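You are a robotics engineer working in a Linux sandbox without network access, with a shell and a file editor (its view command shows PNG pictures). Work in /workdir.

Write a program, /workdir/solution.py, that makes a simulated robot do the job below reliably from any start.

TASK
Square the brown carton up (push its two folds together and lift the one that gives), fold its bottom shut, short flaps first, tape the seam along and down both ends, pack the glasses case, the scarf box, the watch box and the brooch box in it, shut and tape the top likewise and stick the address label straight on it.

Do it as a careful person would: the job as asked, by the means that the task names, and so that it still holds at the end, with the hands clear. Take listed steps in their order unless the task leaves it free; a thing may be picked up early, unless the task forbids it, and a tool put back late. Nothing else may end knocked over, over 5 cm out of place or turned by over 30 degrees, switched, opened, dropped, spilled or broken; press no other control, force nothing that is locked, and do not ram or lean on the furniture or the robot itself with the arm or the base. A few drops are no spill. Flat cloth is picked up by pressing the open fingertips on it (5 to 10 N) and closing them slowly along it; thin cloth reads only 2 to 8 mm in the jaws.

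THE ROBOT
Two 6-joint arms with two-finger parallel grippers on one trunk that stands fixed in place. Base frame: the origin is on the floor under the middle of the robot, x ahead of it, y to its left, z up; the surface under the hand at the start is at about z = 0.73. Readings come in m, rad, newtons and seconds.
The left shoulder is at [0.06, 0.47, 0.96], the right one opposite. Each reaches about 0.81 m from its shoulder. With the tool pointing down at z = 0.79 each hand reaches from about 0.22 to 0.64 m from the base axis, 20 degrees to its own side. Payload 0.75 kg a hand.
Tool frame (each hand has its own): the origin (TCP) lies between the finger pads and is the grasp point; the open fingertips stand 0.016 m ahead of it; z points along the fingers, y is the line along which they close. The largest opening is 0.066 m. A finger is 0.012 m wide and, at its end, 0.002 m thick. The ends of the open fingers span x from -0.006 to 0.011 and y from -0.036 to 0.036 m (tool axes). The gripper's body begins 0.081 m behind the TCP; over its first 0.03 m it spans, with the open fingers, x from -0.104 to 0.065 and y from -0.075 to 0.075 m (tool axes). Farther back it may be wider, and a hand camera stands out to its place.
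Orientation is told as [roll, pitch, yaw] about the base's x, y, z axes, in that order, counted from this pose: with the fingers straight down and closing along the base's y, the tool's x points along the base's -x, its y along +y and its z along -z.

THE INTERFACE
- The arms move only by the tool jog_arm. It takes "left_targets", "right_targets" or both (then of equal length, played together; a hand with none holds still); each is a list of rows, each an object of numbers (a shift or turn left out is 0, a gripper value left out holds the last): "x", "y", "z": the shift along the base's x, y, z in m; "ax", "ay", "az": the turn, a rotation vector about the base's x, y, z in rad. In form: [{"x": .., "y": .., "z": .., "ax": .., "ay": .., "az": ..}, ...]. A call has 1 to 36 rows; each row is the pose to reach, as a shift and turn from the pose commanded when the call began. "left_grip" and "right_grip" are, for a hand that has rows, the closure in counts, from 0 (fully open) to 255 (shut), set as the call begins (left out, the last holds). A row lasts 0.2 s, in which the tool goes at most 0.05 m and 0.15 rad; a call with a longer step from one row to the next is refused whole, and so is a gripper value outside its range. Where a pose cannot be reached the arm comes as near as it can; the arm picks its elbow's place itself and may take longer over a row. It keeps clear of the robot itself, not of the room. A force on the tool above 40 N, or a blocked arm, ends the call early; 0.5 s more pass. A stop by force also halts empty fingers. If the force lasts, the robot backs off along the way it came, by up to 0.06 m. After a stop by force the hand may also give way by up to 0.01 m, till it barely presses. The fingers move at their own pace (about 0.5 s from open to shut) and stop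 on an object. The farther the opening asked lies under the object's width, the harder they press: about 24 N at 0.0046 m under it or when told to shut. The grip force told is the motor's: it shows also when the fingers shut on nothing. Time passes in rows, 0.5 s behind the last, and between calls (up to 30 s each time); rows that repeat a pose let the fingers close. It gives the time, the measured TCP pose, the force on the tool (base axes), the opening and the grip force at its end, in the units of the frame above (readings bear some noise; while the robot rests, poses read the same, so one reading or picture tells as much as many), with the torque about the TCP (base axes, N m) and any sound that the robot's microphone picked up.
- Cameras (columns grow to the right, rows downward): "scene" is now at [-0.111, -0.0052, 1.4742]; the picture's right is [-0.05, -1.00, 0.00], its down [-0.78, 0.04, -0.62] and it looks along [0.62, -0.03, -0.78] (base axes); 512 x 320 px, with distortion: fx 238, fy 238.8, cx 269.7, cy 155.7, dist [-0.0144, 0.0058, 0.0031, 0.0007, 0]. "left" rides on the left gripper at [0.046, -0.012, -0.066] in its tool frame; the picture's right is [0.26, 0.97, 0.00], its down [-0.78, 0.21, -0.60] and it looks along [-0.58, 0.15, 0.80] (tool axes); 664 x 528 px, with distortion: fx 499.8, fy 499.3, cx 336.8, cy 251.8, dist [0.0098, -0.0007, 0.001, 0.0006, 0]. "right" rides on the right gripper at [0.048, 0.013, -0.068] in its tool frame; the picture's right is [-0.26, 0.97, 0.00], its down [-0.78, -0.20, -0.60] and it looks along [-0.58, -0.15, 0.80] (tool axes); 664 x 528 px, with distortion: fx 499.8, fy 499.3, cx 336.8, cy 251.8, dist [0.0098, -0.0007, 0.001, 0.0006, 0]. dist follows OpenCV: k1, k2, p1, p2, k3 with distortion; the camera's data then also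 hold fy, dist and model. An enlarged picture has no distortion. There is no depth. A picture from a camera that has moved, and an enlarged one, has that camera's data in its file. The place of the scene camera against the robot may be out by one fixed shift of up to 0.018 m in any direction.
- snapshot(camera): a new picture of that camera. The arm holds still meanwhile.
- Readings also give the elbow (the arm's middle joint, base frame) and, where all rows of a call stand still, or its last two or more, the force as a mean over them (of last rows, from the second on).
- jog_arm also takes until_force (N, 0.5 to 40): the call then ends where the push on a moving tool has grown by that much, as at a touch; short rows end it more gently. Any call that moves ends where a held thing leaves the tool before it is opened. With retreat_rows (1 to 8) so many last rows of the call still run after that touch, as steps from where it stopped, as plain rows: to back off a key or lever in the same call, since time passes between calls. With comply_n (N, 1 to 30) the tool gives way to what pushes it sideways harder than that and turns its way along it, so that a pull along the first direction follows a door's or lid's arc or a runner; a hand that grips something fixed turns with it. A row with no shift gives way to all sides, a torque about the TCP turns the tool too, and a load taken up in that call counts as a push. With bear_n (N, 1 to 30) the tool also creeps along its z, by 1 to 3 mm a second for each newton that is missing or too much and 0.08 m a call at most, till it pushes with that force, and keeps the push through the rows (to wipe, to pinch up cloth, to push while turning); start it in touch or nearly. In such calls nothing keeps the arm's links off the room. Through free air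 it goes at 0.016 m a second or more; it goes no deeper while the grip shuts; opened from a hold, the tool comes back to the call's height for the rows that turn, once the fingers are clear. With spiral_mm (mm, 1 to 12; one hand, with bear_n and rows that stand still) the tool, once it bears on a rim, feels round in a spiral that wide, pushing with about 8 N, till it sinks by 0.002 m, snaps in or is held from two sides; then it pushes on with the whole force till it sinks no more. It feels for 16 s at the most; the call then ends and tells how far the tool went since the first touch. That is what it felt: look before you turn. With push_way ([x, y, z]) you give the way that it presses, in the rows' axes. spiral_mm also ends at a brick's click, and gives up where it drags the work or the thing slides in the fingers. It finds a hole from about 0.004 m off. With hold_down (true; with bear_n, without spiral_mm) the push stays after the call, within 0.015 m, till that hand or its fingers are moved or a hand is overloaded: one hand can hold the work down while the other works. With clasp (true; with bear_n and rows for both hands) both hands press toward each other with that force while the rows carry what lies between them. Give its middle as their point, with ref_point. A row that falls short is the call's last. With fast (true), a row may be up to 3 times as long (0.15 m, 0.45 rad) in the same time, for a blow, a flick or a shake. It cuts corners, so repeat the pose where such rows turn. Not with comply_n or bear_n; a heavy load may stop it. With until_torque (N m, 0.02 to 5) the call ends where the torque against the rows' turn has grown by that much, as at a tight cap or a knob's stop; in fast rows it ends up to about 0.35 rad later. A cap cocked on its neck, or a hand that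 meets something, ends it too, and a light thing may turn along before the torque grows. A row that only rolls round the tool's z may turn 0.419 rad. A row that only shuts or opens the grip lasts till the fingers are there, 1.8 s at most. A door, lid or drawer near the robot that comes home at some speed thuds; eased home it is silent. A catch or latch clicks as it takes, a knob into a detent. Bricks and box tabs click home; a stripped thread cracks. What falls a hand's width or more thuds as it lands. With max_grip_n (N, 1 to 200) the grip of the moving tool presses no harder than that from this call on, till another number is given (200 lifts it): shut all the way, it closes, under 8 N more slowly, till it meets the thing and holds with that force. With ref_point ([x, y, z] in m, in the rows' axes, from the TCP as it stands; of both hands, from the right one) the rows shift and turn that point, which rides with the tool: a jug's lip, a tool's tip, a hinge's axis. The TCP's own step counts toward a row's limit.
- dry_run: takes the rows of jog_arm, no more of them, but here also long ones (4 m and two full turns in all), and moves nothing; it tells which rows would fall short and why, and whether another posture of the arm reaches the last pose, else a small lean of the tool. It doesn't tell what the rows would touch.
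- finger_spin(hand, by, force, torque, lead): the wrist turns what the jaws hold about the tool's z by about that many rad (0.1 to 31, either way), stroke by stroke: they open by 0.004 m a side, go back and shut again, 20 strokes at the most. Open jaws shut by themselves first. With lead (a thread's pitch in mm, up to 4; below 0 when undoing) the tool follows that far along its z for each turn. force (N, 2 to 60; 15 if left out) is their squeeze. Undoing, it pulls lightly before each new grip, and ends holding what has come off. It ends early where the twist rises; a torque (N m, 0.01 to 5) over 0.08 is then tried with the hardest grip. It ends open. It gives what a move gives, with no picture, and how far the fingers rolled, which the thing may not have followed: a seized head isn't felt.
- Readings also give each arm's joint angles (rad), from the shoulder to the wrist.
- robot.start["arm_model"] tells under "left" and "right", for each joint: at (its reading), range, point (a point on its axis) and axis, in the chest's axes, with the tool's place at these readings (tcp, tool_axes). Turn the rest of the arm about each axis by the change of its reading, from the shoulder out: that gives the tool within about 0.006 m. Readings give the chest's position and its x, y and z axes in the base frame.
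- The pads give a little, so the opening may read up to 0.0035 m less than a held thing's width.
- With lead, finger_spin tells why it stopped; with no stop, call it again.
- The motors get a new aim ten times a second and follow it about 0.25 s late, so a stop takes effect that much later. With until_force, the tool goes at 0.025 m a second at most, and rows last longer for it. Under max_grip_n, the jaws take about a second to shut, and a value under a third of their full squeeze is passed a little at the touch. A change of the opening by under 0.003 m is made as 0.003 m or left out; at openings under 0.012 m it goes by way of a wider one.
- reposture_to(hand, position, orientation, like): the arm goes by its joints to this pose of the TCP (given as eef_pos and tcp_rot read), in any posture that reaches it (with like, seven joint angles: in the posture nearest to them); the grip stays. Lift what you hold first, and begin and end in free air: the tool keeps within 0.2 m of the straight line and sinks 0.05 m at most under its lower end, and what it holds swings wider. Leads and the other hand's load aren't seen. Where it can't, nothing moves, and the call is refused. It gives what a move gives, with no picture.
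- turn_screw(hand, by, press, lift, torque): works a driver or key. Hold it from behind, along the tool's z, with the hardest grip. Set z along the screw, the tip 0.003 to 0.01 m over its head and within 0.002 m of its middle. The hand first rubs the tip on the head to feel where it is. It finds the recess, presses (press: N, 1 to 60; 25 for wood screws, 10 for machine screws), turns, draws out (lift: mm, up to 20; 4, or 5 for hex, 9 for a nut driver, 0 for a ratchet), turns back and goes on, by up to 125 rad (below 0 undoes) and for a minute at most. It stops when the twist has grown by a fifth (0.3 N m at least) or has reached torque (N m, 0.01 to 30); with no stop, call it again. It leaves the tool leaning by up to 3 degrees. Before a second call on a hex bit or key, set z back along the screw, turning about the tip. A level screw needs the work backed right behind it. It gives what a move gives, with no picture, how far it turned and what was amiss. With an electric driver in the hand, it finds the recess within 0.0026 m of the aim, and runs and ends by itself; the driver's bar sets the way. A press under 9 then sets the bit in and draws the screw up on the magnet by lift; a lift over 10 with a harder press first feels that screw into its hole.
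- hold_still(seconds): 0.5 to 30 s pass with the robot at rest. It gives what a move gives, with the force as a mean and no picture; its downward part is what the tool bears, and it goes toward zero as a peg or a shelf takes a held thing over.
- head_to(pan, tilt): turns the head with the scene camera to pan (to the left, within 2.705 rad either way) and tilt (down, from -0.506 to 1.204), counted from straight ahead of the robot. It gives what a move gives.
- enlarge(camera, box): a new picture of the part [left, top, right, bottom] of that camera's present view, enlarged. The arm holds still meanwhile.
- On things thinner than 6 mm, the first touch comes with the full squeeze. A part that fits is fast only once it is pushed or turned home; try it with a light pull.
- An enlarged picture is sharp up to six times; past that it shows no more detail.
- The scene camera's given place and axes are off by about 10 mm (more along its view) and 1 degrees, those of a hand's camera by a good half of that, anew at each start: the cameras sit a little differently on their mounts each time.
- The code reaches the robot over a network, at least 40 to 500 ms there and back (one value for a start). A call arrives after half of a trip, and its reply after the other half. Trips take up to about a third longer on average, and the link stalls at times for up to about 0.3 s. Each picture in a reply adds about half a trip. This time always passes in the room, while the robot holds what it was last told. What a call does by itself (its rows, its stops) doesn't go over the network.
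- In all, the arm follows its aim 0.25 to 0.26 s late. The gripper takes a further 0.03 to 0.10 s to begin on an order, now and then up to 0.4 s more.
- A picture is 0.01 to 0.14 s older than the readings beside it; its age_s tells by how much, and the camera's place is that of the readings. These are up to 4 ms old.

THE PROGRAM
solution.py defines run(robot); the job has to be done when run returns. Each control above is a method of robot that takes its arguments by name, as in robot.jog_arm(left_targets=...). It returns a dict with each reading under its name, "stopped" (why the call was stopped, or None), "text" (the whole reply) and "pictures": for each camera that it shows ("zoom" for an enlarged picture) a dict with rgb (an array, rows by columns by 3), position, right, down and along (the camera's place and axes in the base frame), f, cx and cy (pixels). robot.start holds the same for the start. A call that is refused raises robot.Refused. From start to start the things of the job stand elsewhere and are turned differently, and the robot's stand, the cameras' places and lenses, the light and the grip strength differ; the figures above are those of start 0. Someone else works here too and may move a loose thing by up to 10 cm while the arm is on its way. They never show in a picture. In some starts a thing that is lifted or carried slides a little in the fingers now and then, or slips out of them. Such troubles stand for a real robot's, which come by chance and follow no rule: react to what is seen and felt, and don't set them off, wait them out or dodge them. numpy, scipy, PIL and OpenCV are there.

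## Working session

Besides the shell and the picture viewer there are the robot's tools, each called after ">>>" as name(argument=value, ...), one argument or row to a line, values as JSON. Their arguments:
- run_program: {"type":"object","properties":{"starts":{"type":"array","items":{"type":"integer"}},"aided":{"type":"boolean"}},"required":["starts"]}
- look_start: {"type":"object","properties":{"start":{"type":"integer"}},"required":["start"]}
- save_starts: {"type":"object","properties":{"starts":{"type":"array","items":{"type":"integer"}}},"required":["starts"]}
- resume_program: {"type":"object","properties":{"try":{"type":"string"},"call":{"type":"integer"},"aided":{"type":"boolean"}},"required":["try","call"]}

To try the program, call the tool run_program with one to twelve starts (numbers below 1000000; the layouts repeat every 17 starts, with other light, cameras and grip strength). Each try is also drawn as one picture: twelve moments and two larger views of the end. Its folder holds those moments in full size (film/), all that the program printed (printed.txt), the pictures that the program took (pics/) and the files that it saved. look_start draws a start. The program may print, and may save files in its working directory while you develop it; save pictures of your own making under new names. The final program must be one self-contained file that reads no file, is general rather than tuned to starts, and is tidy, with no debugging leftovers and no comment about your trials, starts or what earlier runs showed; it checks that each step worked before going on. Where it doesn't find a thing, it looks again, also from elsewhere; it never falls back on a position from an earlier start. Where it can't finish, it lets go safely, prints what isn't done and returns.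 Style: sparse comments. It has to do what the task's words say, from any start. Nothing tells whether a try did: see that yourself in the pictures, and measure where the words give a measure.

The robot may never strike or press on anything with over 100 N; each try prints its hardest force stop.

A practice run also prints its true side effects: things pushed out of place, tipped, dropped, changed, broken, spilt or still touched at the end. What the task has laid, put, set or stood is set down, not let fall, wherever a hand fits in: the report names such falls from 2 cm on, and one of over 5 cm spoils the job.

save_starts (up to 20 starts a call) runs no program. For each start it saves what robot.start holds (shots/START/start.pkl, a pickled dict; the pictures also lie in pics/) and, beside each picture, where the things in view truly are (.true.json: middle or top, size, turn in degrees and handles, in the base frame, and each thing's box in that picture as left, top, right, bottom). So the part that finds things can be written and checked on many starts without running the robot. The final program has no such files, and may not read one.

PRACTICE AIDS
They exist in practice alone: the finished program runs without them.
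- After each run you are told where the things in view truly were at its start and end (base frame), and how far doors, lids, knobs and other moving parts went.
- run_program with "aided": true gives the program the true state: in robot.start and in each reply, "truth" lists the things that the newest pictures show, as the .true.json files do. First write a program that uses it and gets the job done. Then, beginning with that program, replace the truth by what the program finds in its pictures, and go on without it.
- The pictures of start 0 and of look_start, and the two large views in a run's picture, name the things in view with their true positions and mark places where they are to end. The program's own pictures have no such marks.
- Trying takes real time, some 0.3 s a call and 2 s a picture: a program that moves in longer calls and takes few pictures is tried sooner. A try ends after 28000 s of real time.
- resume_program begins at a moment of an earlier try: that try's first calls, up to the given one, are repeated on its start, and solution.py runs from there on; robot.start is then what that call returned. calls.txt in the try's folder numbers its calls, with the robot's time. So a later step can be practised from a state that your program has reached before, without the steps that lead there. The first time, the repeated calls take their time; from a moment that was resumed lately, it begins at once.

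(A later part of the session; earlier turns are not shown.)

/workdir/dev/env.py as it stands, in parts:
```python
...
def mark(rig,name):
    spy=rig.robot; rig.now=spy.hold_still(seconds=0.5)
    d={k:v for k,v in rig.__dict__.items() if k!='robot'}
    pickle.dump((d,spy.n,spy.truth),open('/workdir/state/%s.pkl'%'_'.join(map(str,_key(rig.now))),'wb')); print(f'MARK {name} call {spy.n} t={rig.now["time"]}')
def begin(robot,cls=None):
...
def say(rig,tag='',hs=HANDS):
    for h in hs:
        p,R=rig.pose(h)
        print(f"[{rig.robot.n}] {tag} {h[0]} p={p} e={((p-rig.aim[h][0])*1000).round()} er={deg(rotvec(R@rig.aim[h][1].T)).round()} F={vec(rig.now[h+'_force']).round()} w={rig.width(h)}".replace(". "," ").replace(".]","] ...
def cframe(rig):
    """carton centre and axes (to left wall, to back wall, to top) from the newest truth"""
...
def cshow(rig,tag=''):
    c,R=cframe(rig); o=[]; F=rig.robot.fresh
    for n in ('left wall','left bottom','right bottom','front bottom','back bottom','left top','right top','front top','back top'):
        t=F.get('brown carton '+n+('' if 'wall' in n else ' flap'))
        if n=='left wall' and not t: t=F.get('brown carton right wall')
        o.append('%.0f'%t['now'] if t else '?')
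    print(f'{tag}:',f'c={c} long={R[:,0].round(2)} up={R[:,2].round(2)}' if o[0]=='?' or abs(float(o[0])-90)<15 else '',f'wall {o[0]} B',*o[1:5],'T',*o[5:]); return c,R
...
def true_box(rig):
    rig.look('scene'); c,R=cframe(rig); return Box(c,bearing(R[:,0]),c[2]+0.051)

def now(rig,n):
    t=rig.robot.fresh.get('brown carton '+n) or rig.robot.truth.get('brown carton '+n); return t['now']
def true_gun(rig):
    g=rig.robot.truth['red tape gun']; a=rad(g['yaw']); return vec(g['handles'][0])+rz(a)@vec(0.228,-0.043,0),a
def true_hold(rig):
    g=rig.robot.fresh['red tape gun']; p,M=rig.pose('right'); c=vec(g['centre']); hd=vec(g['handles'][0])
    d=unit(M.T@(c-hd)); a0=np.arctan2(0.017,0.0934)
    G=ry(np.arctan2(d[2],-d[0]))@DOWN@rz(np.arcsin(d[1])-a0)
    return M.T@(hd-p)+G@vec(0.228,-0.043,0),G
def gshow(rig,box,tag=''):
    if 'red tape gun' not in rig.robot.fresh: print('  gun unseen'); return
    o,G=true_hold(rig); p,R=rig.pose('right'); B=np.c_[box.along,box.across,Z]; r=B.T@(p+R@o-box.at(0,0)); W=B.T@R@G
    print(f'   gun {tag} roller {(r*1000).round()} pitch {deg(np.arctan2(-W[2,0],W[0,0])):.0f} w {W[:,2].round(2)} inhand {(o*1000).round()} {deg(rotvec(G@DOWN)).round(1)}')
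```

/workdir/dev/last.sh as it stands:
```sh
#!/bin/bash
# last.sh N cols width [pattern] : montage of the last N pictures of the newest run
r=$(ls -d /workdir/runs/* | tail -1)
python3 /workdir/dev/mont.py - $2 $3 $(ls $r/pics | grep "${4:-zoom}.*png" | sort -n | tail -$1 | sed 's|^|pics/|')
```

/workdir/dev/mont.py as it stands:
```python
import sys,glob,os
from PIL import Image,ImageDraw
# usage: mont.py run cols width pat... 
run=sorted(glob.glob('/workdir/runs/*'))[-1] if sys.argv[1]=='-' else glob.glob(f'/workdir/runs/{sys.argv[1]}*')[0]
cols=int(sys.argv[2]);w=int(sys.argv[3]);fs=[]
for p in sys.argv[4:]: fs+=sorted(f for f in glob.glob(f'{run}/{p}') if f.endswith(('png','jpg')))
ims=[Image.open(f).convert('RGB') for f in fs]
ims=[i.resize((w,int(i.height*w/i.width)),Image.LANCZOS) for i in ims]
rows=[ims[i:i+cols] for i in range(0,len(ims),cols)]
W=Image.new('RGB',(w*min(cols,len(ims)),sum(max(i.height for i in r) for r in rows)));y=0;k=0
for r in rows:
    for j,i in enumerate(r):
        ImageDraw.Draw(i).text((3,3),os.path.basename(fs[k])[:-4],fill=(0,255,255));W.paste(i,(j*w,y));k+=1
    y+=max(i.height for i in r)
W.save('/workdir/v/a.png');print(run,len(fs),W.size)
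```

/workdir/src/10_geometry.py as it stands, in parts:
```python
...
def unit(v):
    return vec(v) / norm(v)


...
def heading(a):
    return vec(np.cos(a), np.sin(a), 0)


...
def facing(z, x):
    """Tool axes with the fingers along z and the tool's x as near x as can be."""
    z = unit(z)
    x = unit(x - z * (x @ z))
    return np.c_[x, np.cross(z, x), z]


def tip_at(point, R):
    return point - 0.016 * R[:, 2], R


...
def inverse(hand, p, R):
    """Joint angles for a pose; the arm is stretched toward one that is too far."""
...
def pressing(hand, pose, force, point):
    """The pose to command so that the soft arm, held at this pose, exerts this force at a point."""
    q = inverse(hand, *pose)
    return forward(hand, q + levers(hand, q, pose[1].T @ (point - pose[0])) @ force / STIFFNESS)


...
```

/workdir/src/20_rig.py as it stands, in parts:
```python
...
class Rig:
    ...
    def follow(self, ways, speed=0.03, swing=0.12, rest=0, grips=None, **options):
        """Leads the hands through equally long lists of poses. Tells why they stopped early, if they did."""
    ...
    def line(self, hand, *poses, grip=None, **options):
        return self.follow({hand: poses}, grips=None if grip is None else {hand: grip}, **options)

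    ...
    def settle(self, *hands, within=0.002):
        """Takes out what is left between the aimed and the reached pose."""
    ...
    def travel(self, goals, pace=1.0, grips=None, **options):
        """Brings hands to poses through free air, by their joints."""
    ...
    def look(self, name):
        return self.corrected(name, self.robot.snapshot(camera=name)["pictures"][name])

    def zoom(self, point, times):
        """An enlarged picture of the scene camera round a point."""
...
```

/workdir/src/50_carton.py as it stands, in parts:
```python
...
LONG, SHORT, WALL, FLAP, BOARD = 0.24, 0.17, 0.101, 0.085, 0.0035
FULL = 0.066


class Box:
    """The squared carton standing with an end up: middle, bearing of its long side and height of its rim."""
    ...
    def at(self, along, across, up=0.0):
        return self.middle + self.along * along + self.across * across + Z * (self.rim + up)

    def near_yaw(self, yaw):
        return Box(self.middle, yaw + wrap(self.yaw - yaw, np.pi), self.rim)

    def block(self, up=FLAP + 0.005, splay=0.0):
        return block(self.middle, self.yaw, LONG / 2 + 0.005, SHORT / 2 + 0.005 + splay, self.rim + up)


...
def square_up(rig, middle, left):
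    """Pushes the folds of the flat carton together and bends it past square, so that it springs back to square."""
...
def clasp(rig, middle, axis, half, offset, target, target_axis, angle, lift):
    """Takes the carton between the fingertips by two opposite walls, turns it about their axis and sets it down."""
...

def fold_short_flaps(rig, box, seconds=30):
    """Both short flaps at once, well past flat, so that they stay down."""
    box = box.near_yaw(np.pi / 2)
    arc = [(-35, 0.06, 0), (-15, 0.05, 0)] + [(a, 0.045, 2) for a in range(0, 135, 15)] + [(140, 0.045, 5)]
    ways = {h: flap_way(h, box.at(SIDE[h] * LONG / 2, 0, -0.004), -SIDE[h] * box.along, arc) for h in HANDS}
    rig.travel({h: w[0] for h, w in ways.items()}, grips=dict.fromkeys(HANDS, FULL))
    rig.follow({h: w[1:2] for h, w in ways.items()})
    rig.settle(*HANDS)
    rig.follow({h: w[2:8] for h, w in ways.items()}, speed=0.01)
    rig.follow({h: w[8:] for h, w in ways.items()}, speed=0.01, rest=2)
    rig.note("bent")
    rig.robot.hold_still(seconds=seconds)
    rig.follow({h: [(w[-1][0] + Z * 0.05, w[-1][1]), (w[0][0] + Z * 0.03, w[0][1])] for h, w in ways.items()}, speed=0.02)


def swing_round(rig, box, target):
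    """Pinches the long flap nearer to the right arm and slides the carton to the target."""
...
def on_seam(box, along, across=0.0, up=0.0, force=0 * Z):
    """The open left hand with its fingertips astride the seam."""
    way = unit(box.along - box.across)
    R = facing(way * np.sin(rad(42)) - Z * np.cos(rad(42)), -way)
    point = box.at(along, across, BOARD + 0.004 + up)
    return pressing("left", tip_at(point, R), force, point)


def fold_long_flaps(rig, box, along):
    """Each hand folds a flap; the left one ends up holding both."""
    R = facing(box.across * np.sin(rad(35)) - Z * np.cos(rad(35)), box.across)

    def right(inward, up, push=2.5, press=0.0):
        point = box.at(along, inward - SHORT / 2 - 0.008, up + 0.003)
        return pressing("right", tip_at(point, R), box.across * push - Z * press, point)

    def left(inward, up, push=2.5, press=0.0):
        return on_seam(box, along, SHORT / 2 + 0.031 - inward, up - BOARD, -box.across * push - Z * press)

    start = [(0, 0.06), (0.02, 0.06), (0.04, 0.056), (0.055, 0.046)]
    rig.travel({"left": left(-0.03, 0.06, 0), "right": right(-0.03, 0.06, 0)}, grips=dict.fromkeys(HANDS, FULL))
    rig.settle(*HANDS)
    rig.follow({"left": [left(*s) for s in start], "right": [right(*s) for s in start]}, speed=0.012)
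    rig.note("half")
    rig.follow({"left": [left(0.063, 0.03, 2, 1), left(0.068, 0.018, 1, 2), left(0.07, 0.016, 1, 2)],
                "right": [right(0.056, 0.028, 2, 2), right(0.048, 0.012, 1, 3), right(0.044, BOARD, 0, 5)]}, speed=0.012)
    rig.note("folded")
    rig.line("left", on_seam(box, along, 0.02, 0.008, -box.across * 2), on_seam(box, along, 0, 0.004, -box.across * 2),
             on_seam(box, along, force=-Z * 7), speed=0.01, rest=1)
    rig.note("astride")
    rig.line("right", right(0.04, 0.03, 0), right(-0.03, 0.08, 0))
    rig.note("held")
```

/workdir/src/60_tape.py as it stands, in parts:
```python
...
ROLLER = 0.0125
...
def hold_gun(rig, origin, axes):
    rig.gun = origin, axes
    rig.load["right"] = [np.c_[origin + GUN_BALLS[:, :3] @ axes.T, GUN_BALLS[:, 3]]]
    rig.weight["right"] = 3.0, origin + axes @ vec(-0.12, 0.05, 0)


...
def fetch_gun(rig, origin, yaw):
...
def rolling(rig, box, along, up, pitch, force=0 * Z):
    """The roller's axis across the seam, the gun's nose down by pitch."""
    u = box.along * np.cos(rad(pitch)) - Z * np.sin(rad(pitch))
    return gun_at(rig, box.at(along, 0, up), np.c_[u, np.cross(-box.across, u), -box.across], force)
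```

```bash
cd /workdir
python3 - <<'E'
p='/workdir/src/50_carton.py'; s=open(p).read()
s=s.replace("on_seam(box, along, force=-Z * 7)","on_seam(box, along, force=-Z * 10)").replace("seconds=30","seconds=12")
open(p,'w').write(s)
E
cat > dev/step.py <<'E'
from env import *
def run(robot):
    rig=begin(robot); rig.verbose=1
    rig.look('scene'); t=rig.robot.truth['brown carton']
    left=-heading(rad(t['yaw']))
    square_up(rig,vec(t['centre']),left)
    rig.note('squared'); c,R=cframe(rig)
    clasp(rig,c,unit(R[:,0]*vec(1,1,0))*np.sign(R[1,0]),.1235,Z*0.02,vec(.42,-.15,.866),Y,rad(90),.91)
    box=true_box(rig); rig.blocks['carton']=box.block()
    fold_short_flaps(rig,box); rig.note('shorts'); box=true_box(rig)
    swing_round(rig,box.near_yaw(-np.pi/2),Box((.41,-.17),rad(-32),box.rim))
    box=true_box(rig).near_yaw(0); rig.blocks['carton']=box.block(); mark(rig,'swung')
    fold_long_flaps(rig,box,-0.035); mark(rig,'held')
E
```

```text
(no output)
```

>>> resume_program(
  try="022_start1",
  call=37,
  aided=true,
)

```text
start 1: the program ran to its end; ended at 236 s after 62 calls; force stops 0; side effects: carton back bottom is still touched; picture: runs/033_start1/film.png
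truly, at the start (base frame, m): brown carton middle [0.437, -0.145, 0.732], turned -90.0 degrees; glasses case middle [0.403, 0.105, 0.748], turned -89.0 degrees; brown carton inside top [0.392, -0.145, 0.818], turned -90.0 degrees; scarf box middle [0.487, 0.105, 0.745], turned -92.0 degrees; watch box middle [0.303, 0.233, 0.75], turned -132.0 degrees; brooch box middle [0.282, 0.145, 0.744], turned -100.0 degrees; address label middle [0.6, 0.115, 0.805], turned -90.0 degrees; brown carton back bottom flap middle [0.343, -0.315, 0.742], turned to 0.0 degrees (shut 90.0, open 0.0); brown carton back wall middle [0.437, -0.315, 0.742], turned to 178.0 degrees (shut 90.0, open 0.0); brown carton front bottom flap middle [0.343, -0.145, 0.732], turned to 0.0 degrees (shut 90.0, open 0.0); brown carton left bottom flap middle [0.347, -0.11, 0.739], turned to 0.0 degrees (shut 90.0, open 0.0); brown carton left wall middle [0.437, -0.11, 0.739], turned to 2.0 degrees (shut 90.0, open 0.0); brown carton back top flap middle [0.531, -0.315, 0.742], turned to 0.0 degrees (shut 90.0, open 0.0); brown carton front top flap middle [0.531, -0.145, 0.732], turned to 0.0 degrees (shut 90.0, open 0.0); brown carton left top flap middle [0.527, -0.11, 0.739], turned to 0.0 degrees (shut 90.0, open 0.0); red tape gun middle [0.451, -0.566, 0.759], turned 10.0 degrees
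truly, at the end (base frame, m): brown carton middle [0.361, -0.269, 0.865], turned -34.0 degrees; glasses case middle [0.403, 0.105, 0.748], turned -89.0 degrees; brown carton inside top [0.409, -0.197, 0.91], turned -34.0 degrees; scarf box middle [0.487, 0.105, 0.745], turned -92.0 degrees; watch box middle [0.303, 0.233, 0.75], turned -132.0 degrees; brooch box middle [0.282, 0.145, 0.744], turned -100.0 degrees; address label middle [0.6, 0.115, 0.805], turned -90.0 degrees; brown carton left bottom flap middle [0.345, -0.154, 0.912], turned to 90.0 degrees (shut 90.0, open 0.0); brown carton back bottom flap middle [0.435, -0.161, 0.916], turned to 90.3 degrees (shut 90.0, open 0.0); brown carton back wall middle [0.459, -0.125, 0.866], turned to 90.5 degrees (shut 90.0, open 0.0); brown carton front bottom flap middle [0.379, -0.243, 0.944], turned to 48.3 degrees (shut 90.0, open 0.0); brown carton left wall middle [0.309, -0.129, 0.866], turned to 89.5 degrees (shut 90.0, open 0.0); brown carton right bottom flap middle [0.475, -0.241, 0.912], turned to 90.0 degrees (shut 90.0, open 0.0); brown carton left top flap middle [0.31, -0.128, 0.776], turned to 0.0 degrees (shut 90.0, open 0.0); brown carton back top flap middle [0.46, -0.124, 0.773], turned to -0.4 degrees (shut 90.0, open 0.0); brown carton front top flap middle [0.367, -0.26, 0.772], turned to 12.2 degrees (shut 90.0, open 0.0)
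truly, parts that move: brown carton back bottom flap turns from 90 (shut) to 0 (open) degrees: 0 at the start, -4.1 to 90.3 on the way, 90.3 at the end; brown carton back wall turns from 90 (shut) to 0 (open) degrees: 178 at the start, 45 to 178 on the way, 90.5 at the end; brown carton front bottom flap turns from 90 (shut) to 0 (open) degrees: 0 at the start, -3 to 86 on the way, 48.3 at the end; brown carton left bottom flap turns from 90 (shut) to 0 (open) degrees: 0 at the start, 0 to 147.1 on the way, 90 at the end; brown carton left wall turns from 90 (shut) to 0 (open) degrees: 2 at the start, 2 to 135 on the way, 89.5 at the end; brown carton back top flap turns from 90 (shut) to 0 (open) degrees: 0 at the start, -2.9 to 0.2 on the way, -0.4 at the end; brown carton front top flap turns from 90 (shut) to 0 (open) degrees: 0 at the start, 0 to 13.3 on the way, 12.2 at the end; brown carton left top flap turns from 90 (shut) to 0 (open) degrees: 0 at the start, 0 to 0 on the way, 0 at the end
 1] F=[ 4 2 -4] w=0.0449
[62] r p=[ 0.441 -0.289 0.909] e=[ 6 -10 -1] er=[ 0 -0 -1] F=[ 1 -3 -2] w=0.0452
down: c=[ 0.421 -0.153  0.866] long=[-0.  1.  0.] up=[ 0.  0. -1.] wall 85 B 0 0 ? 0 T 0 0 ? 0
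[64] l p=[ 0.439 -0.013 0.868] e=[12 8 -0] er=[-0 -0 1] F=[-4 8 3] w=0.0448
[64] r p=[ 0.441 -0.29  0.866] e=[ 7 -11  0] er=[ 0 -0 -2] F=[-4 -5 3] w=0.0449
bent: c=[ 0.417 -0.154  0.866] long=[-0.01  1.    0.  ] up=[ 0.  0. -1.] wall 88 B 146 148 ? -1 T 0 0 ? -1
[74] l p=[ 0.428 -0.021 0.868] e=[-3 -8 10] er=[-2 0 0] F=[ 2 -4 6] w=0.066
[74] r p=[ 0.424 -0.282 0.869] e=[-1 9 6] er=[ 1 -0 0] F=[1 3 9] w=0.066
shorts: c=[ 0.414 -0.153  0.866] long=[-0.03  1.   -0.  ] up=[ 0.  0. -1.] wall 89 B 90 90 -1 -1 T 0 0 ? ?
[77] l p=[0.425 0.04 0.985] e=[ 2 -1 5] er=[-0 -0 0] F=[ 4 -5 -0] w=0.0659
[77] r p=[ 0.424 -0.349 0.979] e=[ 0 -2 -1] er=[ 0 0 -0] F=[ 1 0 -3] w=0.066
pinched: c=[ 0.415 -0.152  0.866] long=[-0.03  1.    0.  ] up=[-0.  0. -1.] wall 89 B 90 90 -0 -1 T 0 ? 1 ?
[82] l p=[0.423 0.041 0.985] e=[ 0 -0 5] er=[-1 0 0] F=[ 3 -3 0] w=0.0659
[82] r p=[ 0.327 -0.155 0.982] e=[-0 1 -1] er=[ 0 -0 0] F=[0 0 5] w=0.0023
swung: c=[ 0.411 -0.174  0.869] long=[-0.84  0.54 -0.01] up=[-0.01 -0.02 -1.  ] wall 88 B 90 90 -1 -1 T ? 0 1 ?
[84] l p=[0.422 0.041 0.986] e=[-0 0 5] er=[-1 0 -0] F=[ 3 -3 0] w=0.0659
[84] r p=[ 0.364 -0.244 0.986] e=[ 0 -0 0] er=[-0 -0 -0] F=[-4 -3 -2] w=0.0023
MARK swung call 88 t=212.3
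half: c=[ 0.422 -0.181  0.866] long=[-0.83  0.56 -0.  ] up=[ 0. -0. -1.] wall 88 B 90 90 44 36 T ? ? 1 0
[92] l p=[ 0.427 -0.087 0.981] e=[31 18 0] er=[ 0 -1 2] F=[-1 12 1] w=0.0653
[92] r p=[ 0.358 -0.198 0.979] e=[ 1 -4 -3] er=[-1 0 -0] F=[-6 -7 1] w=0.066
folded: c=[ 0.409 -0.193  0.866] long=[-0.84  0.55 -0.  ] up=[ 0.01  0.01 -1.  ] wall 92 B 90 90 82 70 T 0 ? 11 ?
[94] l p=[ 0.399 -0.113 0.951] e=[ 2 -2 9] er=[-1 0 1] F=[-0 -0 6] w=0.0659
[94] r p=[ 0.35 -0.206 0.938] e=[ 5 4 10] er=[ 1 -1 -1] F=[3 2 8] w=0.066
astride: c=[ 0.409 -0.199  0.865] long=[-0.83  0.56  0.  ] up=[ 0.01  0.01 -1.  ] wall 90 B 90 90 86 90 T 0 ? 13 -1
[96] l p=[ 0.384 -0.142 0.933] e=[ 8 -5 33] er=[-4 -2 0] F=[ 1 -2 16] w=0.066
[96] r p=[ 0.349 -0.209 0.933] e=[4 0 4] er=[ 1 -1 -1] F=[1 2 6] w=0.066
held: c=[ 0.41  -0.197  0.866] long=[-0.83  0.56  0.  ] up=[ 0.01  0.01 -1.  ] wall 90 B 90 90 48 90 T 0 ? ? -0
[98] l p=[ 0.384 -0.14  0.933] e=[ 9 -4 32] er=[-3 -2 0] F=[-1 2 18] w=0.066
[98] r p=[ 0.313 -0.269 1.014] e=[ 3 -0 1] er=[ 0 -1 0] F=[2 3 0] w=0.066
MARK held call 99 t=236.2
```

```bash
cd /workdir && python3 - <<'E'
p='/workdir/src/50_carton.py'; s=open(p).read()
old=s[s.index('def fold_long_flaps'):]
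new='''def fold_long_flaps(rig, box, along=-0.015):
    """Each hand folds a flap; the left one ends up holding both."""
    R = facing(box.across * np.sin(rad(35)) - Z * np.cos(rad(35)), box.across)

    def right(inward, up, push=1.5, press=0.0):
        point = box.at(along, inward - SHORT / 2 - 0.008, up + 0.003)
        return pressing("right", tip_at(point, R), box.across * push - Z * press, point)

    def left(inward, up, push=2.0, press=0.0):
        return on_seam(box, along, SHORT / 2 + 0.031 - inward, up - BOARD, -box.across * push - Z * press)

    start = [(0, 0.06), (0.02, 0.06), (0.04, 0.056), (0.055, 0.046)]
    rig.travel({"left": left(-0.03, 0.06, 0), "right": right(-0.03, 0.06, 0)}, grips=dict.fromkeys(HANDS, FULL))
    rig.settle(*HANDS)
    rig.follow({"left": [left(*s) for s in start], "right": [right(*s) for s in start]}, speed=0.012)
    rig.note("half")
    rig.follow({"left": [left(0.06, 0.03, 1, 1), left(0.062, 0.018, 0, 2), left(0.064, 0.016, 0, 2)],
                "right": [right(0.056, 0.028, 1, 2), right(0.048, 0.012, 0, 3), right(0.044, BOARD, 0, 5)]}, speed=0.012)
    rig.note("folded")
    box = find_box(rig, box)
    rig.line("left", on_seam(box, HOLD + 0.02, 0.02, 0.008, -box.across), on_seam(box, HOLD, 0, 0.006, -box.across), speed=0.01, rest=1)
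    rig.note("over")
    rig.line("left", on_seam(box, HOLD, force=-Z * 9), speed=0.01, rest=1)
    rig.note("astride")
    rig.line("right", (rig.aim["right"][0] + Z * 0.04, R), right(-0.03, 0.08, 0))
    rig.note("held")
    return box
'''
s=s.replace(old,new).replace("FULL = 0.066\n","FULL = 0.066\nHOLD = -0.05\n"); open(p,'w').write(s)
p='/workdir/dev/env.py'; s=open(p).read()
s+='''
def find_box(rig,box): return true_box(rig).near_yaw(box.yaw)
'''
open(p,'w').write(s)
E
cat > dev/step.py <<'E'
from env import *
def run(robot):
    rig=begin(robot); rig.verbose=1
    box=true_box(rig).near_yaw(0)
    box=fold_long_flaps(rig,box); 
    if now(rig,'front bottom flap')<80: return
    box=find_box(rig,box); rig.blocks['carton']=box.block(0.01,0.02); mark(rig,'held')
    rig.look('scene'); fetch_gun(rig,*true_gun(rig)); say(rig,'',['right'])
    rig.look('scene'); gshow(rig,box)
    rig.go('right',rolling(rig,box,0.155,0.05,90)); rig.settle('right')
    rig.zoom(box.at(0.12,0,0.1),2); gshow(rig,box); say(rig,'',['right']); print(rig.trim['right'])
    rig.look('right'); mark(rig,'gun')
E
```

```text
(no output)
```

>>> resume_program(
  try="033_start1",
  call=88,
  aided=true,
)

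```text
start 1: the program ran to its end; ended at 270 s after 33 calls; force stops 0; side effects: carton back bottom is still touched; carton front bottom is still touched; tape gun is still touched; picture: runs/034_start1/film.png
truly, at the start (base frame, m): brown carton middle [0.437, -0.145, 0.732], turned -90.0 degrees; glasses case middle [0.403, 0.105, 0.748], turned -89.0 degrees; brown carton inside top [0.392, -0.145, 0.818], turned -90.0 degrees; scarf box middle [0.487, 0.105, 0.745], turned -92.0 degrees; watch box middle [0.303, 0.233, 0.75], turned -132.0 degrees; brooch box middle [0.282, 0.145, 0.744], turned -100.0 degrees; address label middle [0.6, 0.115, 0.805], turned -90.0 degrees; brown carton back bottom flap middle [0.343, -0.315, 0.742], turned to 0.0 degrees (shut 90.0, open 0.0); brown carton back wall middle [0.437, -0.315, 0.742], turned to 178.0 degrees (shut 90.0, open 0.0); brown carton front bottom flap middle [0.343, -0.145, 0.732], turned to 0.0 degrees (shut 90.0, open 0.0); brown carton left bottom flap middle [0.347, -0.11, 0.739], turned to 0.0 degrees (shut 90.0, open 0.0); brown carton left wall middle [0.437, -0.11, 0.739], turned to 2.0 degrees (shut 90.0, open 0.0); brown carton back top flap middle [0.531, -0.315, 0.742], turned to 0.0 degrees (shut 90.0, open 0.0); brown carton front top flap middle [0.531, -0.145, 0.732], turned to 0.0 degrees (shut 90.0, open 0.0); brown carton left top flap middle [0.527, -0.11, 0.739], turned to 0.0 degrees (shut 90.0, open 0.0); red tape gun middle [0.451, -0.566, 0.759], turned 10.0 degrees
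truly, at the end (base frame, m): brown carton middle [0.371, -0.251, 0.866], turned -33.0 degrees; glasses case middle [0.403, 0.105, 0.748], turned -89.0 degrees; brown carton inside top [0.417, -0.178, 0.911], turned -33.0 degrees; scarf box middle [0.487, 0.105, 0.745], turned -92.0 degrees; watch box middle [0.303, 0.233, 0.75], turned -132.0 degrees; brooch box middle [0.282, 0.145, 0.744], turned -100.0 degrees; address label middle [0.6, 0.115, 0.805], turned -90.0 degrees; brown carton left bottom flap middle [0.349, -0.133, 0.913], turned to 90.1 degrees (shut 90.0, open 0.0); brown carton back bottom flap middle [0.435, -0.138, 0.917], turned to 89.6 degrees (shut 90.0, open 0.0); red tape gun middle [0.604, -0.291, 1.103], turned 43.0 degrees; brown carton front bottom flap middle [0.394, -0.215, 0.917], turned to 90.3 degrees (shut 90.0, open 0.0); brown carton left wall middle [0.312, -0.111, 0.866], turned to 92.1 degrees (shut 90.0, open 0.0); brown carton back wall middle [0.459, -0.102, 0.866], turned to 87.9 degrees (shut 90.0, open 0.0); brown carton right bottom flap middle [0.48, -0.22, 0.913], turned to 90.1 degrees (shut 90.0, open 0.0); brown carton left top flap middle [0.312, -0.111, 0.776], turned to 0.0 degrees (shut 90.0, open 0.0); brown carton right wall middle [0.517, -0.242, 0.866], turned to 92.1 degrees (shut 90.0, open 0.0)
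truly, parts that move: brown carton back bottom flap turns from 90 (shut) to 0 (open) degrees: 0 at the start, -4.1 to 89.6 on the way, 89.6 at the end; brown carton back wall turns from 90 (shut) to 0 (open) degrees: 178 at the start, 45 to 178 on the way, 87.9 at the end; brown carton front bottom flap turns from 90 (shut) to 0 (open) degrees: 0 at the start, -3 to 90.3 on the way, 90.3 at the end; brown carton left bottom flap turns from 90 (shut) to 0 (open) degrees: 0 at the start, 0 to 147.1 on the way, 90.1 at the end; brown carton left wall turns from 90 (shut) to 0 (open) degrees: 2 at the start, 2 to 135 on the way, 92.1 at the end; brown carton back top flap turns from 90 (shut) to 0 (open) degrees: 0 at the start, -3.3 to 1.7 on the way, -3.3 at the end; brown carton front top flap turns from 90 (shut) to 0 (open) degrees: 0 at the start, 0 to 8.6 on the way, 4.8 at the end; brown carton left top flap turns from 90 (shut) to 0 (open) degrees: 0 at the start, 0 to 0 on the way, 0 at the end
resumed, mismatch 0.2
half: c=[ 0.424 -0.175  0.866] long=[-0.83  0.55  0.  ] up=[-0. -0. -1.] wall 88 B 90 90 39 36 T ? ? 1 0
[96] l p=[ 0.444 -0.095 0.986] e=[29 20 5] er=[ 0 -1 2] F=[-3 12 1] w=0.0654
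[96] r p=[ 0.374 -0.209 0.982] e=[ 0 -3 2] er=[-1 0 0] F=[-6 -6 1] w=0.066
folded: c=[ 0.42  -0.18   0.866] long=[-0.83  0.55 -0.  ] up=[ 0.  0. -1.] wall 88 B 90 90 73 62 T ? ? 5 -3
[98] l p=[ 0.433 -0.11  0.959] e=[ 9 2 17] er=[-2 -0 1] F=[ 2 -1 7] w=0.0658
[98] r p=[ 0.369 -0.213 0.943] e=[ 6 6 14] er=[ 2 -1 -1] F=[ 2 3 11] w=0.066
over: c=[ 0.412 -0.182  0.866] long=[-0.85  0.53 -0.  ] up=[ 0.  0. -1.] wall 92 B 90 90 82 63 T 0 ? 9 ?
[101] l p=[ 0.385 -0.139 0.956] e=[15 7 13] er=[-1 -1 1] F=[ 7 -7 4] w=0.066
[101] r p=[ 0.366 -0.217 0.936] e=[3 3 7] er=[ 1 -1 -0] F=[-0 1 8] w=0.066
astride: c=[ 0.415 -0.177  0.866] long=[-0.85  0.53 -0.  ] up=[ 0.  0. -1.] wall 92 B 90 90 90 89 T 0 ? 5 ?
[103] l p=[ 0.383 -0.135 0.934] e=[10 -2 29] er=[-3 -2 -0] F=[ 6 -7 16] w=0.0658
[103] r p=[ 0.364 -0.218 0.931] e=[1 2 2] er=[ 0 -0 0] F=[1 0 2] w=0.066
held: c=[ 0.415 -0.177  0.866] long=[-0.85  0.53 -0.  ] up=[ 0.  0. -1.] wall 92 B 90 90 90 89 T 0 ? 5 ?
[105] l p=[ 0.384 -0.134 0.934] e=[11 -1 29] er=[-3 -2 0] F=[ 3 -4 15] w=0.0658
[105] r p=[ 0.334 -0.281 1.017] e=[-1 2 4] er=[-0 -0 1] F=[4 1 0] w=0.066
MARK held call 107 t=243.4
[115] r p=[ 0.403 -0.592 0.889] e=[ 2 -0 -1] er=[ 0 -0 -1] F=[ 0 1 -8] w=0.0216
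   gun  roller [ 377. -261.  -47.] pitch 4 w [ 0.33 -0.28  0.9 ] inhand [-165.  -40.   98.] [-0.5 34.  -1.7]
   gun  roller [164.  15.  51.] pitch 89 w [-0.   -1.   -0.09] inhand [-160.  -35.   98.] [-0.4 35.1 -1.2]
[119] r p=[ 0.589 -0.273 1.156] e=[1 1 1] er=[ 0 -0 -0] F=[-3 -0 -4] w=0.0216
[ 0.001 -0.001  0.003 -0.016 -0.004 -0.006]
MARK gun call 121 t=269.9
```

```bash
cd /workdir && cat > dev/step.py <<'E'
from env import *
def run(robot):
    rig=begin(robot); rig.verbose=1
    box=true_box(rig).near_yaw(0)
    rig.zoom(box.at(0.12,0,0.1),2); hold_gun(rig,*true_hold(rig))
    E=LONG/2+BOARD+ROLLER; T=BOARD+ROLLER
    def step(tag,*ks,speed=0.008):
        why=rig.line('right',*[rolling(rig,box,a,u,p,box.along*fa+Z*fz) for a,u,p,fa,fz in ks],speed=speed,swing=0.06,rest=1)
        rig.zoom(box.at(ks[-1][0],0,0.03),2); gshow(rig,box,tag); say(rig,'',['right']); cshow(rig,'  ')
    rig.line('right',rolling(rig,box,E+.02,.03,90),rolling(rig,box,E+.02,-.05,90),speed=.02); rig.settle('right')
    step('touch',(E,-.05,90,0,0),(E,-.05,90,-2,0))
    step('up',(E,-.01,90,-2,0))
    step('edge',(E,BOARD,90,-1.5,0),(E-.004,T-.004,90,-1,-1),(E-ROLLER,T,90,0,-2),(E-.04,T,88,-1,-3))
    step('top',(0.03,T,85,-1,-3))
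    mark(rig,'half')
E
```

```text
(no output)
```

>>> resume_program(
  try="034_start1",
  call=121,
  aided=true,
)

```text
start 1: the program ran to its end; ended at 287 s after 12 calls; force stops 0; side effects: carton back bottom is still touched; carton front bottom is still touched; tape gun is still touched; picture: runs/035_start1/film.png
truly, at the start (base frame, m): brown carton middle [0.437, -0.145, 0.732], turned -90.0 degrees; glasses case middle [0.403, 0.105, 0.748], turned -89.0 degrees; brown carton inside top [0.392, -0.145, 0.818], turned -90.0 degrees; scarf box middle [0.487, 0.105, 0.745], turned -92.0 degrees; watch box middle [0.303, 0.233, 0.75], turned -132.0 degrees; brooch box middle [0.282, 0.145, 0.744], turned -100.0 degrees; address label middle [0.6, 0.115, 0.805], turned -90.0 degrees; brown carton back bottom flap middle [0.343, -0.315, 0.742], turned to 0.0 degrees (shut 90.0, open 0.0); brown carton back wall middle [0.437, -0.315, 0.742], turned to 178.0 degrees (shut 90.0, open 0.0); brown carton front bottom flap middle [0.343, -0.145, 0.732], turned to 0.0 degrees (shut 90.0, open 0.0); brown carton left bottom flap middle [0.347, -0.11, 0.739], turned to 0.0 degrees (shut 90.0, open 0.0); brown carton left wall middle [0.437, -0.11, 0.739], turned to 2.0 degrees (shut 90.0, open 0.0); brown carton back top flap middle [0.531, -0.315, 0.742], turned to 0.0 degrees (shut 90.0, open 0.0); brown carton front top flap middle [0.531, -0.145, 0.732], turned to 0.0 degrees (shut 90.0, open 0.0); brown carton left top flap middle [0.527, -0.11, 0.739], turned to 0.0 degrees (shut 90.0, open 0.0); red tape gun middle [0.451, -0.566, 0.759], turned 10.0 degrees
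truly, at the end (base frame, m): brown carton middle [0.37, -0.251, 0.866], turned -33.0 degrees; glasses case middle [0.403, 0.105, 0.748], turned -89.0 degrees; brown carton inside top [0.417, -0.178, 0.911], turned -33.0 degrees; scarf box middle [0.487, 0.105, 0.745], turned -92.0 degrees; watch box middle [0.303, 0.233, 0.75], turned -132.0 degrees; brooch box middle [0.282, 0.145, 0.744], turned -100.0 degrees; address label middle [0.6, 0.115, 0.805], turned -90.0 degrees; brown carton left bottom flap middle [0.349, -0.133, 0.913], turned to 90.2 degrees (shut 90.0, open 0.0); brown carton back bottom flap middle [0.435, -0.138, 0.917], turned to 90.3 degrees (shut 90.0, open 0.0); red tape gun middle [0.485, -0.22, 1.08], turned -40.0 degrees; brown carton front bottom flap middle [0.393, -0.215, 0.917], turned to 90.3 degrees (shut 90.0, open 0.0); brown carton left wall middle [0.312, -0.111, 0.866], turned to 92.1 degrees (shut 90.0, open 0.0); brown carton back wall middle [0.458, -0.102, 0.866], turned to 87.9 degrees (shut 90.0, open 0.0); brown carton right bottom flap middle [0.48, -0.22, 0.913], turned to 90.3 degrees (shut 90.0, open 0.0); brown carton left top flap middle [0.312, -0.111, 0.776], turned to 0.0 degrees (shut 90.0, open 0.0); brown carton back top flap middle [0.457, -0.103, 0.773], turned to 2.1 degrees (shut 90.0, open 0.0)
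truly, parts that move: brown carton back bottom flap turns from 90 (shut) to 0 (open) degrees: 0 at the start, -1.3 to 90.3 on the way, 90.3 at the end; brown carton back wall turns from 90 (shut) to 0 (open) degrees: 178 at the start, 87.9 to 178 on the way, 87.9 at the end; brown carton front bottom flap turns from 90 (shut) to 0 (open) degrees: 0 at the start, -1.4 to 90.3 on the way, 90.3 at the end; brown carton left bottom flap turns from 90 (shut) to 0 (open) degrees: 0 at the start, 0 to 90.2 on the way, 90.2 at the end; brown carton left wall turns from 90 (shut) to 0 (open) degrees: 2 at the start, 2 to 92.1 on the way, 92.1 at the end; brown carton back top flap turns from 90 (shut) to 0 (open) degrees: 0 at the start, -3.3 to 2.4 on the way, 2.1 at the end; brown carton front top flap turns from 90 (shut) to 0 (open) degrees: 0 at the start, 0 to 8.6 on the way, 4.8 at the end; brown carton left top flap turns from 90 (shut) to 0 (open) degrees: 0 at the start, 0 to 0 on the way, 0 at the end
resumed, mismatch 0.3
   gun touch roller [128.   2. -55.] pitch 90 w [ 0.02 -1.    0.01] inhand [-161.  -34.   98.] [-0.5 34.9 -1.7]
[126] r p=[ 0.566 -0.25  1.049] e=[ 2 -2 -4] er=[-1 -1 0] F=[ 7 -0 -6] w=0.0216
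  : c=[ 0.415 -0.176  0.866] long=[-0.85  0.52  0.  ] up=[ 0.    0.01 -1.  ] wall 92 B 90 90 90 90 T 0 ? ? 2
   gun up roller [127.   5. -14.] pitch 90 w [ 0.02 -1.   -0.  ] inhand [-162.  -34.   98.] [-0.5 35.  -1.6]
[128] r p=[ 0.567 -0.249 1.091] e=[ 2 -1 -3] er=[-1 -1 1] F=[ 2 -1 -7] w=0.0216
  : c=[ 0.415 -0.176  0.866] long=[-0.85  0.52  0.  ] up=[ 0.    0.01 -1.  ] wall 92 B 90 90 90 90 T 0 ? ? 2
   [129]>> heard: rip
   gun edge roller [124.  -7.   6.] pitch 83 w [ 0.01 -1.    0.  ] inhand [-160.  -30.  101.] [-1.  35.9 -3. ]
[130] r p=[ 0.538 -0.245 1.114] e=[ 10 -14  2] er=[-2 -3 -0] F=[ 9 -1 -0] w=0.0217
  : c=[ 0.415 -0.176  0.866] long=[-0.85  0.52  0.  ] up=[ 0.    0.01 -1.  ] wall 92 B 90 90 90 90 T 0 ? ? 2
   [131]>> heard: rip, rip
   gun top roller [53. -3. 19.] pitch 78 w [ 0.   -1.    0.02] inhand [-165.  -14.   96.] [-2.2 33.7 -7.1]
[132] r p=[ 0.465 -0.192 1.127] e=[ 3 -2 13] er=[ 0 -2 -0] F=[5 1 3] w=0.0223
  : c=[ 0.414 -0.176  0.866] long=[-0.85  0.53  0.  ] up=[-0.    0.01 -1.  ] wall 92 B 90 90 90 90 T 0 ? ? 2
   [133]>> heard: rip
MARK half call 133 t=287.3
```

```bash
cd /workdir && dev/last.sh 4 2 640
```

```text
/workdir/runs/035_start1 4 (1280, 800)
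```

View /workdir/v/a.png

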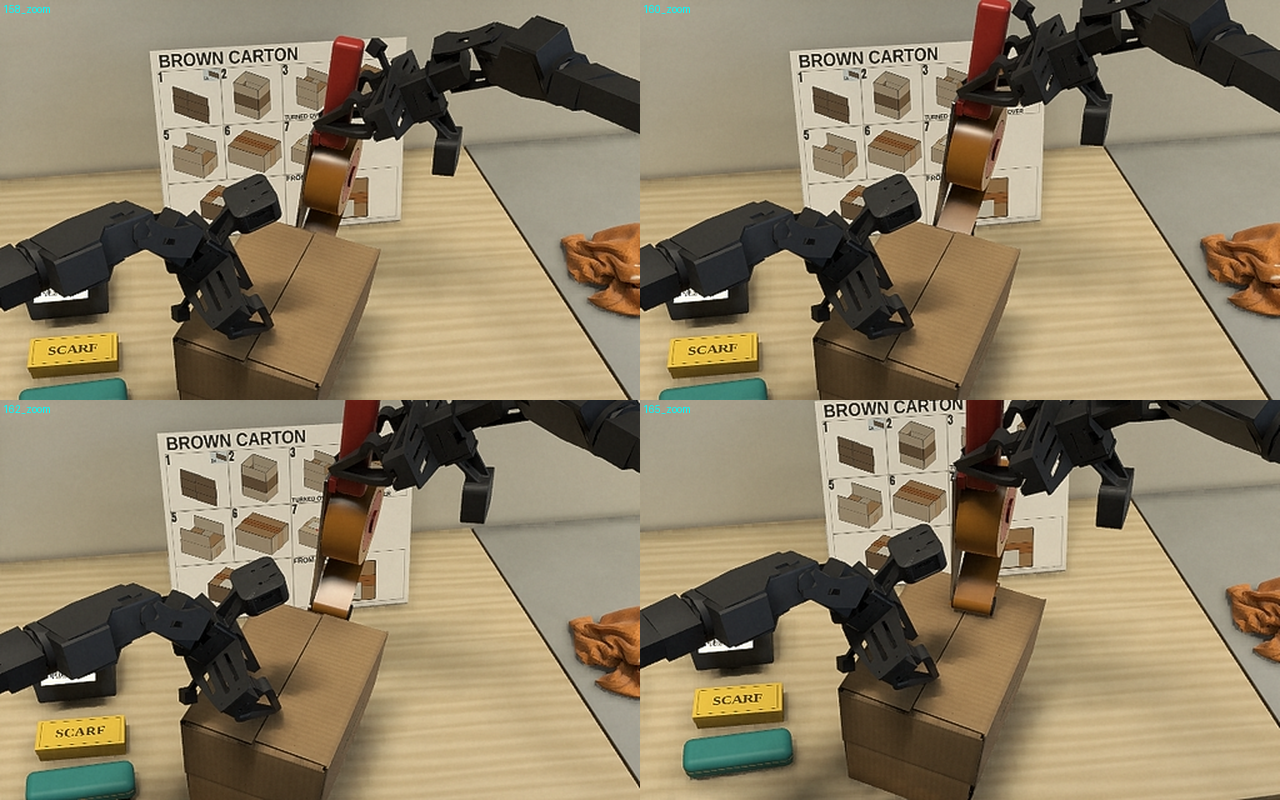

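```bash
cd /workdir && cat >> src/60_tape.py <<'E'


def beside_seam(box, along, up=0.0, force=0 * Z):
    """The open left hand with both fingertips on the left flap, out of the gun's way."""
    way = unit(box.along * 0.3 - box.across)
    R = facing(way * np.sin(rad(45)) - Z * np.cos(rad(45)), way)
    point = box.at(along, 0.062, BOARD + 0.004 + up)
    return pressing("left", tip_at(point, R), force, point)
E
cat > dev/step.py <<'E'
from env import *
def run(robot):
    rig=begin(robot); rig.verbose=1
    box=true_box(rig).near_yaw(0)
    E=LONG/2+BOARD+ROLLER; T=BOARD+ROLLER
    def step(tag,*ks,speed=0.008):
        why=rig.line('right',*[rolling(rig,box,a,u,p,box.along*fa+Z*fz) for a,u,p,fa,fz in ks],speed=speed,swing=0.06,rest=1)
        rig.zoom(box.at(ks[-1][0],0,0.0),2); gshow(rig,box,tag); say(rig,'',['right']); cshow(rig,'  ')
    print(inverse('left',*beside_seam(box,-.02)),inverse('left',*on_seam(box,HOLD)))
    rig.line('left',on_seam(box,HOLD),on_seam(box,HOLD-.01,.02,.03),on_seam(box,HOLD-.03,.1,.05),speed=.015)
    rig.note('left off')
    rig.go('left',beside_seam(box,-.03,.04)); rig.settle('left'); rig.line('left',beside_seam(box,-.03),beside_seam(box,-.03,0,-Z*8),speed=.01,rest=1)
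    rig.note('left on'); mark(rig,'beside')
    step('top',(-0.03,T,75,-2,-3),(-.1,T,60,-2,-3))
    step('edge',(-E+ROLLER-.015,T-.004,50,-2,-2),(-E-.015,0,45,-1,-2),(-E-.003,-.02,42,0,-2))
    step('down',(-E,-.065,42,1,-2))
    mark(rig,'down')
    step('cut',(-E,-.065,60,1,-2))
    step('cut',(-E,-.065,75,1,-2))
E
```

```text
(no output)
```

>>> resume_program(
  try="035_start1",
  call=133,
  aided=true,
)

```text
start 1: the program ran to its end; ended at 315 s after 18 calls; force stops 0; side effects: carton back bottom is still touched; tape gun is still touched; picture: runs/036_start1/film.png
truly, at the start (base frame, m): brown carton middle [0.437, -0.145, 0.732], turned -90.0 degrees; glasses case middle [0.403, 0.105, 0.748], turned -89.0 degrees; brown carton inside top [0.392, -0.145, 0.818], turned -90.0 degrees; scarf box middle [0.487, 0.105, 0.745], turned -92.0 degrees; watch box middle [0.303, 0.233, 0.75], turned -132.0 degrees; brooch box middle [0.282, 0.145, 0.744], turned -100.0 degrees; address label middle [0.6, 0.115, 0.805], turned -90.0 degrees; brown carton back bottom flap middle [0.343, -0.315, 0.742], turned to 0.0 degrees (shut 90.0, open 0.0); brown carton back wall middle [0.437, -0.315, 0.742], turned to 178.0 degrees (shut 90.0, open 0.0); brown carton front bottom flap middle [0.343, -0.145, 0.732], turned to 0.0 degrees (shut 90.0, open 0.0); brown carton left bottom flap middle [0.347, -0.11, 0.739], turned to 0.0 degrees (shut 90.0, open 0.0); brown carton left wall middle [0.437, -0.11, 0.739], turned to 2.0 degrees (shut 90.0, open 0.0); brown carton back top flap middle [0.531, -0.315, 0.742], turned to 0.0 degrees (shut 90.0, open 0.0); brown carton front top flap middle [0.531, -0.145, 0.732], turned to 0.0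 degrees (shut 90.0, open 0.0); brown carton left top flap middle [0.527, -0.11, 0.739], turned to 0.0 degrees (shut 90.0, open 0.0); red tape gun middle [0.451, -0.566, 0.759], turned 10.0 degrees
truly, at the end (base frame, m): brown carton middle [0.371, -0.25, 0.866], turned -33.0 degrees; glasses case middle [0.403, 0.105, 0.748], turned -89.0 degrees; brown carton inside top [0.418, -0.177, 0.911], turned -33.0 degrees; scarf box middle [0.487, 0.105, 0.745], turned -92.0 degrees; watch box middle [0.303, 0.233, 0.75], turned -132.0 degrees; brooch box middle [0.282, 0.145, 0.744], turned -100.0 degrees; address label middle [0.6, 0.115, 0.805], turned -90.0 degrees; brown carton back bottom flap middle [0.436, -0.136, 0.917], turned to 90.3 degrees (shut 90.0, open 0.0); brown carton back wall middle [0.459, -0.1, 0.866], turned to 87.9 degrees (shut 90.0, open 0.0); red tape gun middle [0.37, -0.133, 1.1], turned -15.0 degrees; brown carton left bottom flap middle [0.35, -0.131, 0.913], turned to 90.2 degrees (shut 90.0, open 0.0); brown carton front bottom flap middle [0.395, -0.213, 0.917], turned to 90.2 degrees (shut 90.0, open 0.0); brown carton left wall middle [0.313, -0.109, 0.866], turned to 92.1 degrees (shut 90.0, open 0.0); brown carton left top flap middle [0.313, -0.109, 0.776], turned to 0.0 degrees (shut 90.0, open 0.0); brown carton front top flap middle [0.373, -0.248, 0.773], turned to 3.3 degrees (shut 90.0, open 0.0); label feeder middle [0.626, 0.115, 0.767], turned -90.0 degrees
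truly, parts that move: brown carton back bottom flap turns from 90 (shut) to 0 (open) degrees: 0 at the start, 0 to 90.3 on the way, 90.3 at the end; brown carton back wall turns from 90 (shut) to 0 (open) degrees: 178 at the start, 87.9 to 178 on the way, 87.9 at the end; brown carton front bottom flap turns from 90 (shut) to 0 (open) degrees: 0 at the start, 0 to 90.3 on the way, 90.2 at the end; brown carton left bottom flap turns from 90 (shut) to 0 (open) degrees: 0 at the start, 0 to 90.2 on the way, 90.2 at the end; brown carton left wall turns from 90 (shut) to 0 (open) degrees: 2 at the start, 2 to 92.1 on the way, 92.1 at the end; brown carton back top flap turns from 90 (shut) to 0 (open) degrees: 0 at the start, 0 to 0 on the way, 0 at the end; brown carton front top flap turns from 90 (shut) to 0 (open) degrees: 0 at the start, 0 to 4.7 on the way, 3.3 at the end; brown carton left top flap turns from 90 (shut) to 0 (open) degrees: 0 at the start, 0 to 0 on the way, 0 at the end
  0. -1.] wall 92 B 90 90 90 90 T 0 ? ? ?
[139] l p=[ 0.426 -0.094 0.929] e=[-1 -6 21] er=[-3 -0 0] F=[-3 2 14] w=0.0658
[139] r p=[ 0.464 -0.193 1.128] e=[ 2 -2 13] er=[ 0 -3 -0] F=[3 0 3] w=0.0222
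MARK beside call 140 t=301.8
   [141]>> right hand out of reach, approached as far as the arm can: row 19 (row 19: joint 6 at its end (1 is at the shoulder); short by 0.009 m and 0.017 rad) | heard: rip, rip
   gun top roller [-47.   3.  16.] pitch 66 w [ 0.01 -1.    0.  ] inhand [-164.  -17.   99.] [-2.1 34.7 -6.8]
[142] r p=[ 0.348 -0.118 1.121] e=[0 0 0] er=[0 0 0] F=[4 3 1] w=0.0221
  : c=[ 0.415 -0.175  0.866] long=[-0.85  0.53  0.  ] up=[ 0.  0. -1.] wall 92 B 90 90 90 90 T 0 ? ? ?
   [143]>> right hand out of reach, approached as far as the arm can: row 1 (row 1: joint 6 at its end (1 is at the shoulder); short by 0.009 m and 0.035 rad)
   gun edge roller [-57.   7.  16.] pitch 68 w [ 0.03 -1.   -0.03] inhand [-162.  -24.  101.] [-1.5 35.7 -4.7]
[144] r p=[ 0.345 -0.117 1.123] e=[0 0 0] er=[0 0 0] F=[ 2 4 -1] w=0.0218
  : c=[ 0.415 -0.175  0.866] long=[-0.85  0.53  0.  ] up=[ 0.  0. -1.] wall 92 B 90 90 90 90 T 0 ? ? ?
   [145]>> right hand out of reach, approached as far as the arm can: row 1 (row 1: joint 6 at its end (1 is at the shoulder); short by 0.008 m and 0.035 rad)
   gun down roller [-63.  13.  21.] pitch 69 w [ 0.04 -1.   -0.05] inhand [-160.  -29.  102.] [-1. 36. -3.]
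[146] r p=[ 0.343 -0.115 1.128] e=[0 0 0] er=[0 0 0] F=[ 3 4 -3] w=0.0217
  : c=[ 0.415 -0.175  0.866] long=[-0.85  0.53  0.  ] up=[ 0.  0. -1.] wall 92 B 90 90 90 90 T 0 ? ? ?
MARK down call 147 t=311.6
   [148]>> right hand out of reach, approached as far as the arm can: row 2 (row 2: joint 6 at its end (1 is at the shoulder); short by 0.011 m and 0.017 rad)
   gun cut roller [-62.  19.  26.] pitch 67 w [ 0.05 -1.   -0.07] inhand [-161.  -28.  102.] [-1.1 36.1 -3.4]
[149] r p=[ 0.34 -0.112 1.133] e=[0 0 0] er=[0 0 0] F=[ 1 2 -5] w=0.0217
  : c=[ 0.415 -0.175  0.866] long=[-0.85  0.53  0.  ] up=[ 0.  0. -1.] wall 92 B 90 90 90 90 T 0 ? ? ?
   [150]>> right hand out of reach, approached as far as the arm can: row 2 (row 2: joint 6 at its end (1 is at the shoulder); short by 0.01 m and 0.017 rad)
   gun cut roller [-61.  31.  37.] pitch 66 w [ 0.07 -0.99 -0.12] inhand [-161.  -28.  103.] [-1.2 36.3 -3.5]
[151] r p=[ 0.339 -0.108 1.143] e=[0 0 0] er=[0 0 0] F=[ 3 4 -3] w=0.0217
  : c=[ 0.415 -0.175  0.866] long=[-0.85  0.53  0.  ] up=[ 0.  0. -1.] wall 92 B 90 90 90 90 T 0 ? ? ?
```

```bash
cd /workdir && dev/last.sh 6 3 600
```

```text
/workdir/runs/036_start1 6 (1800, 750)
```

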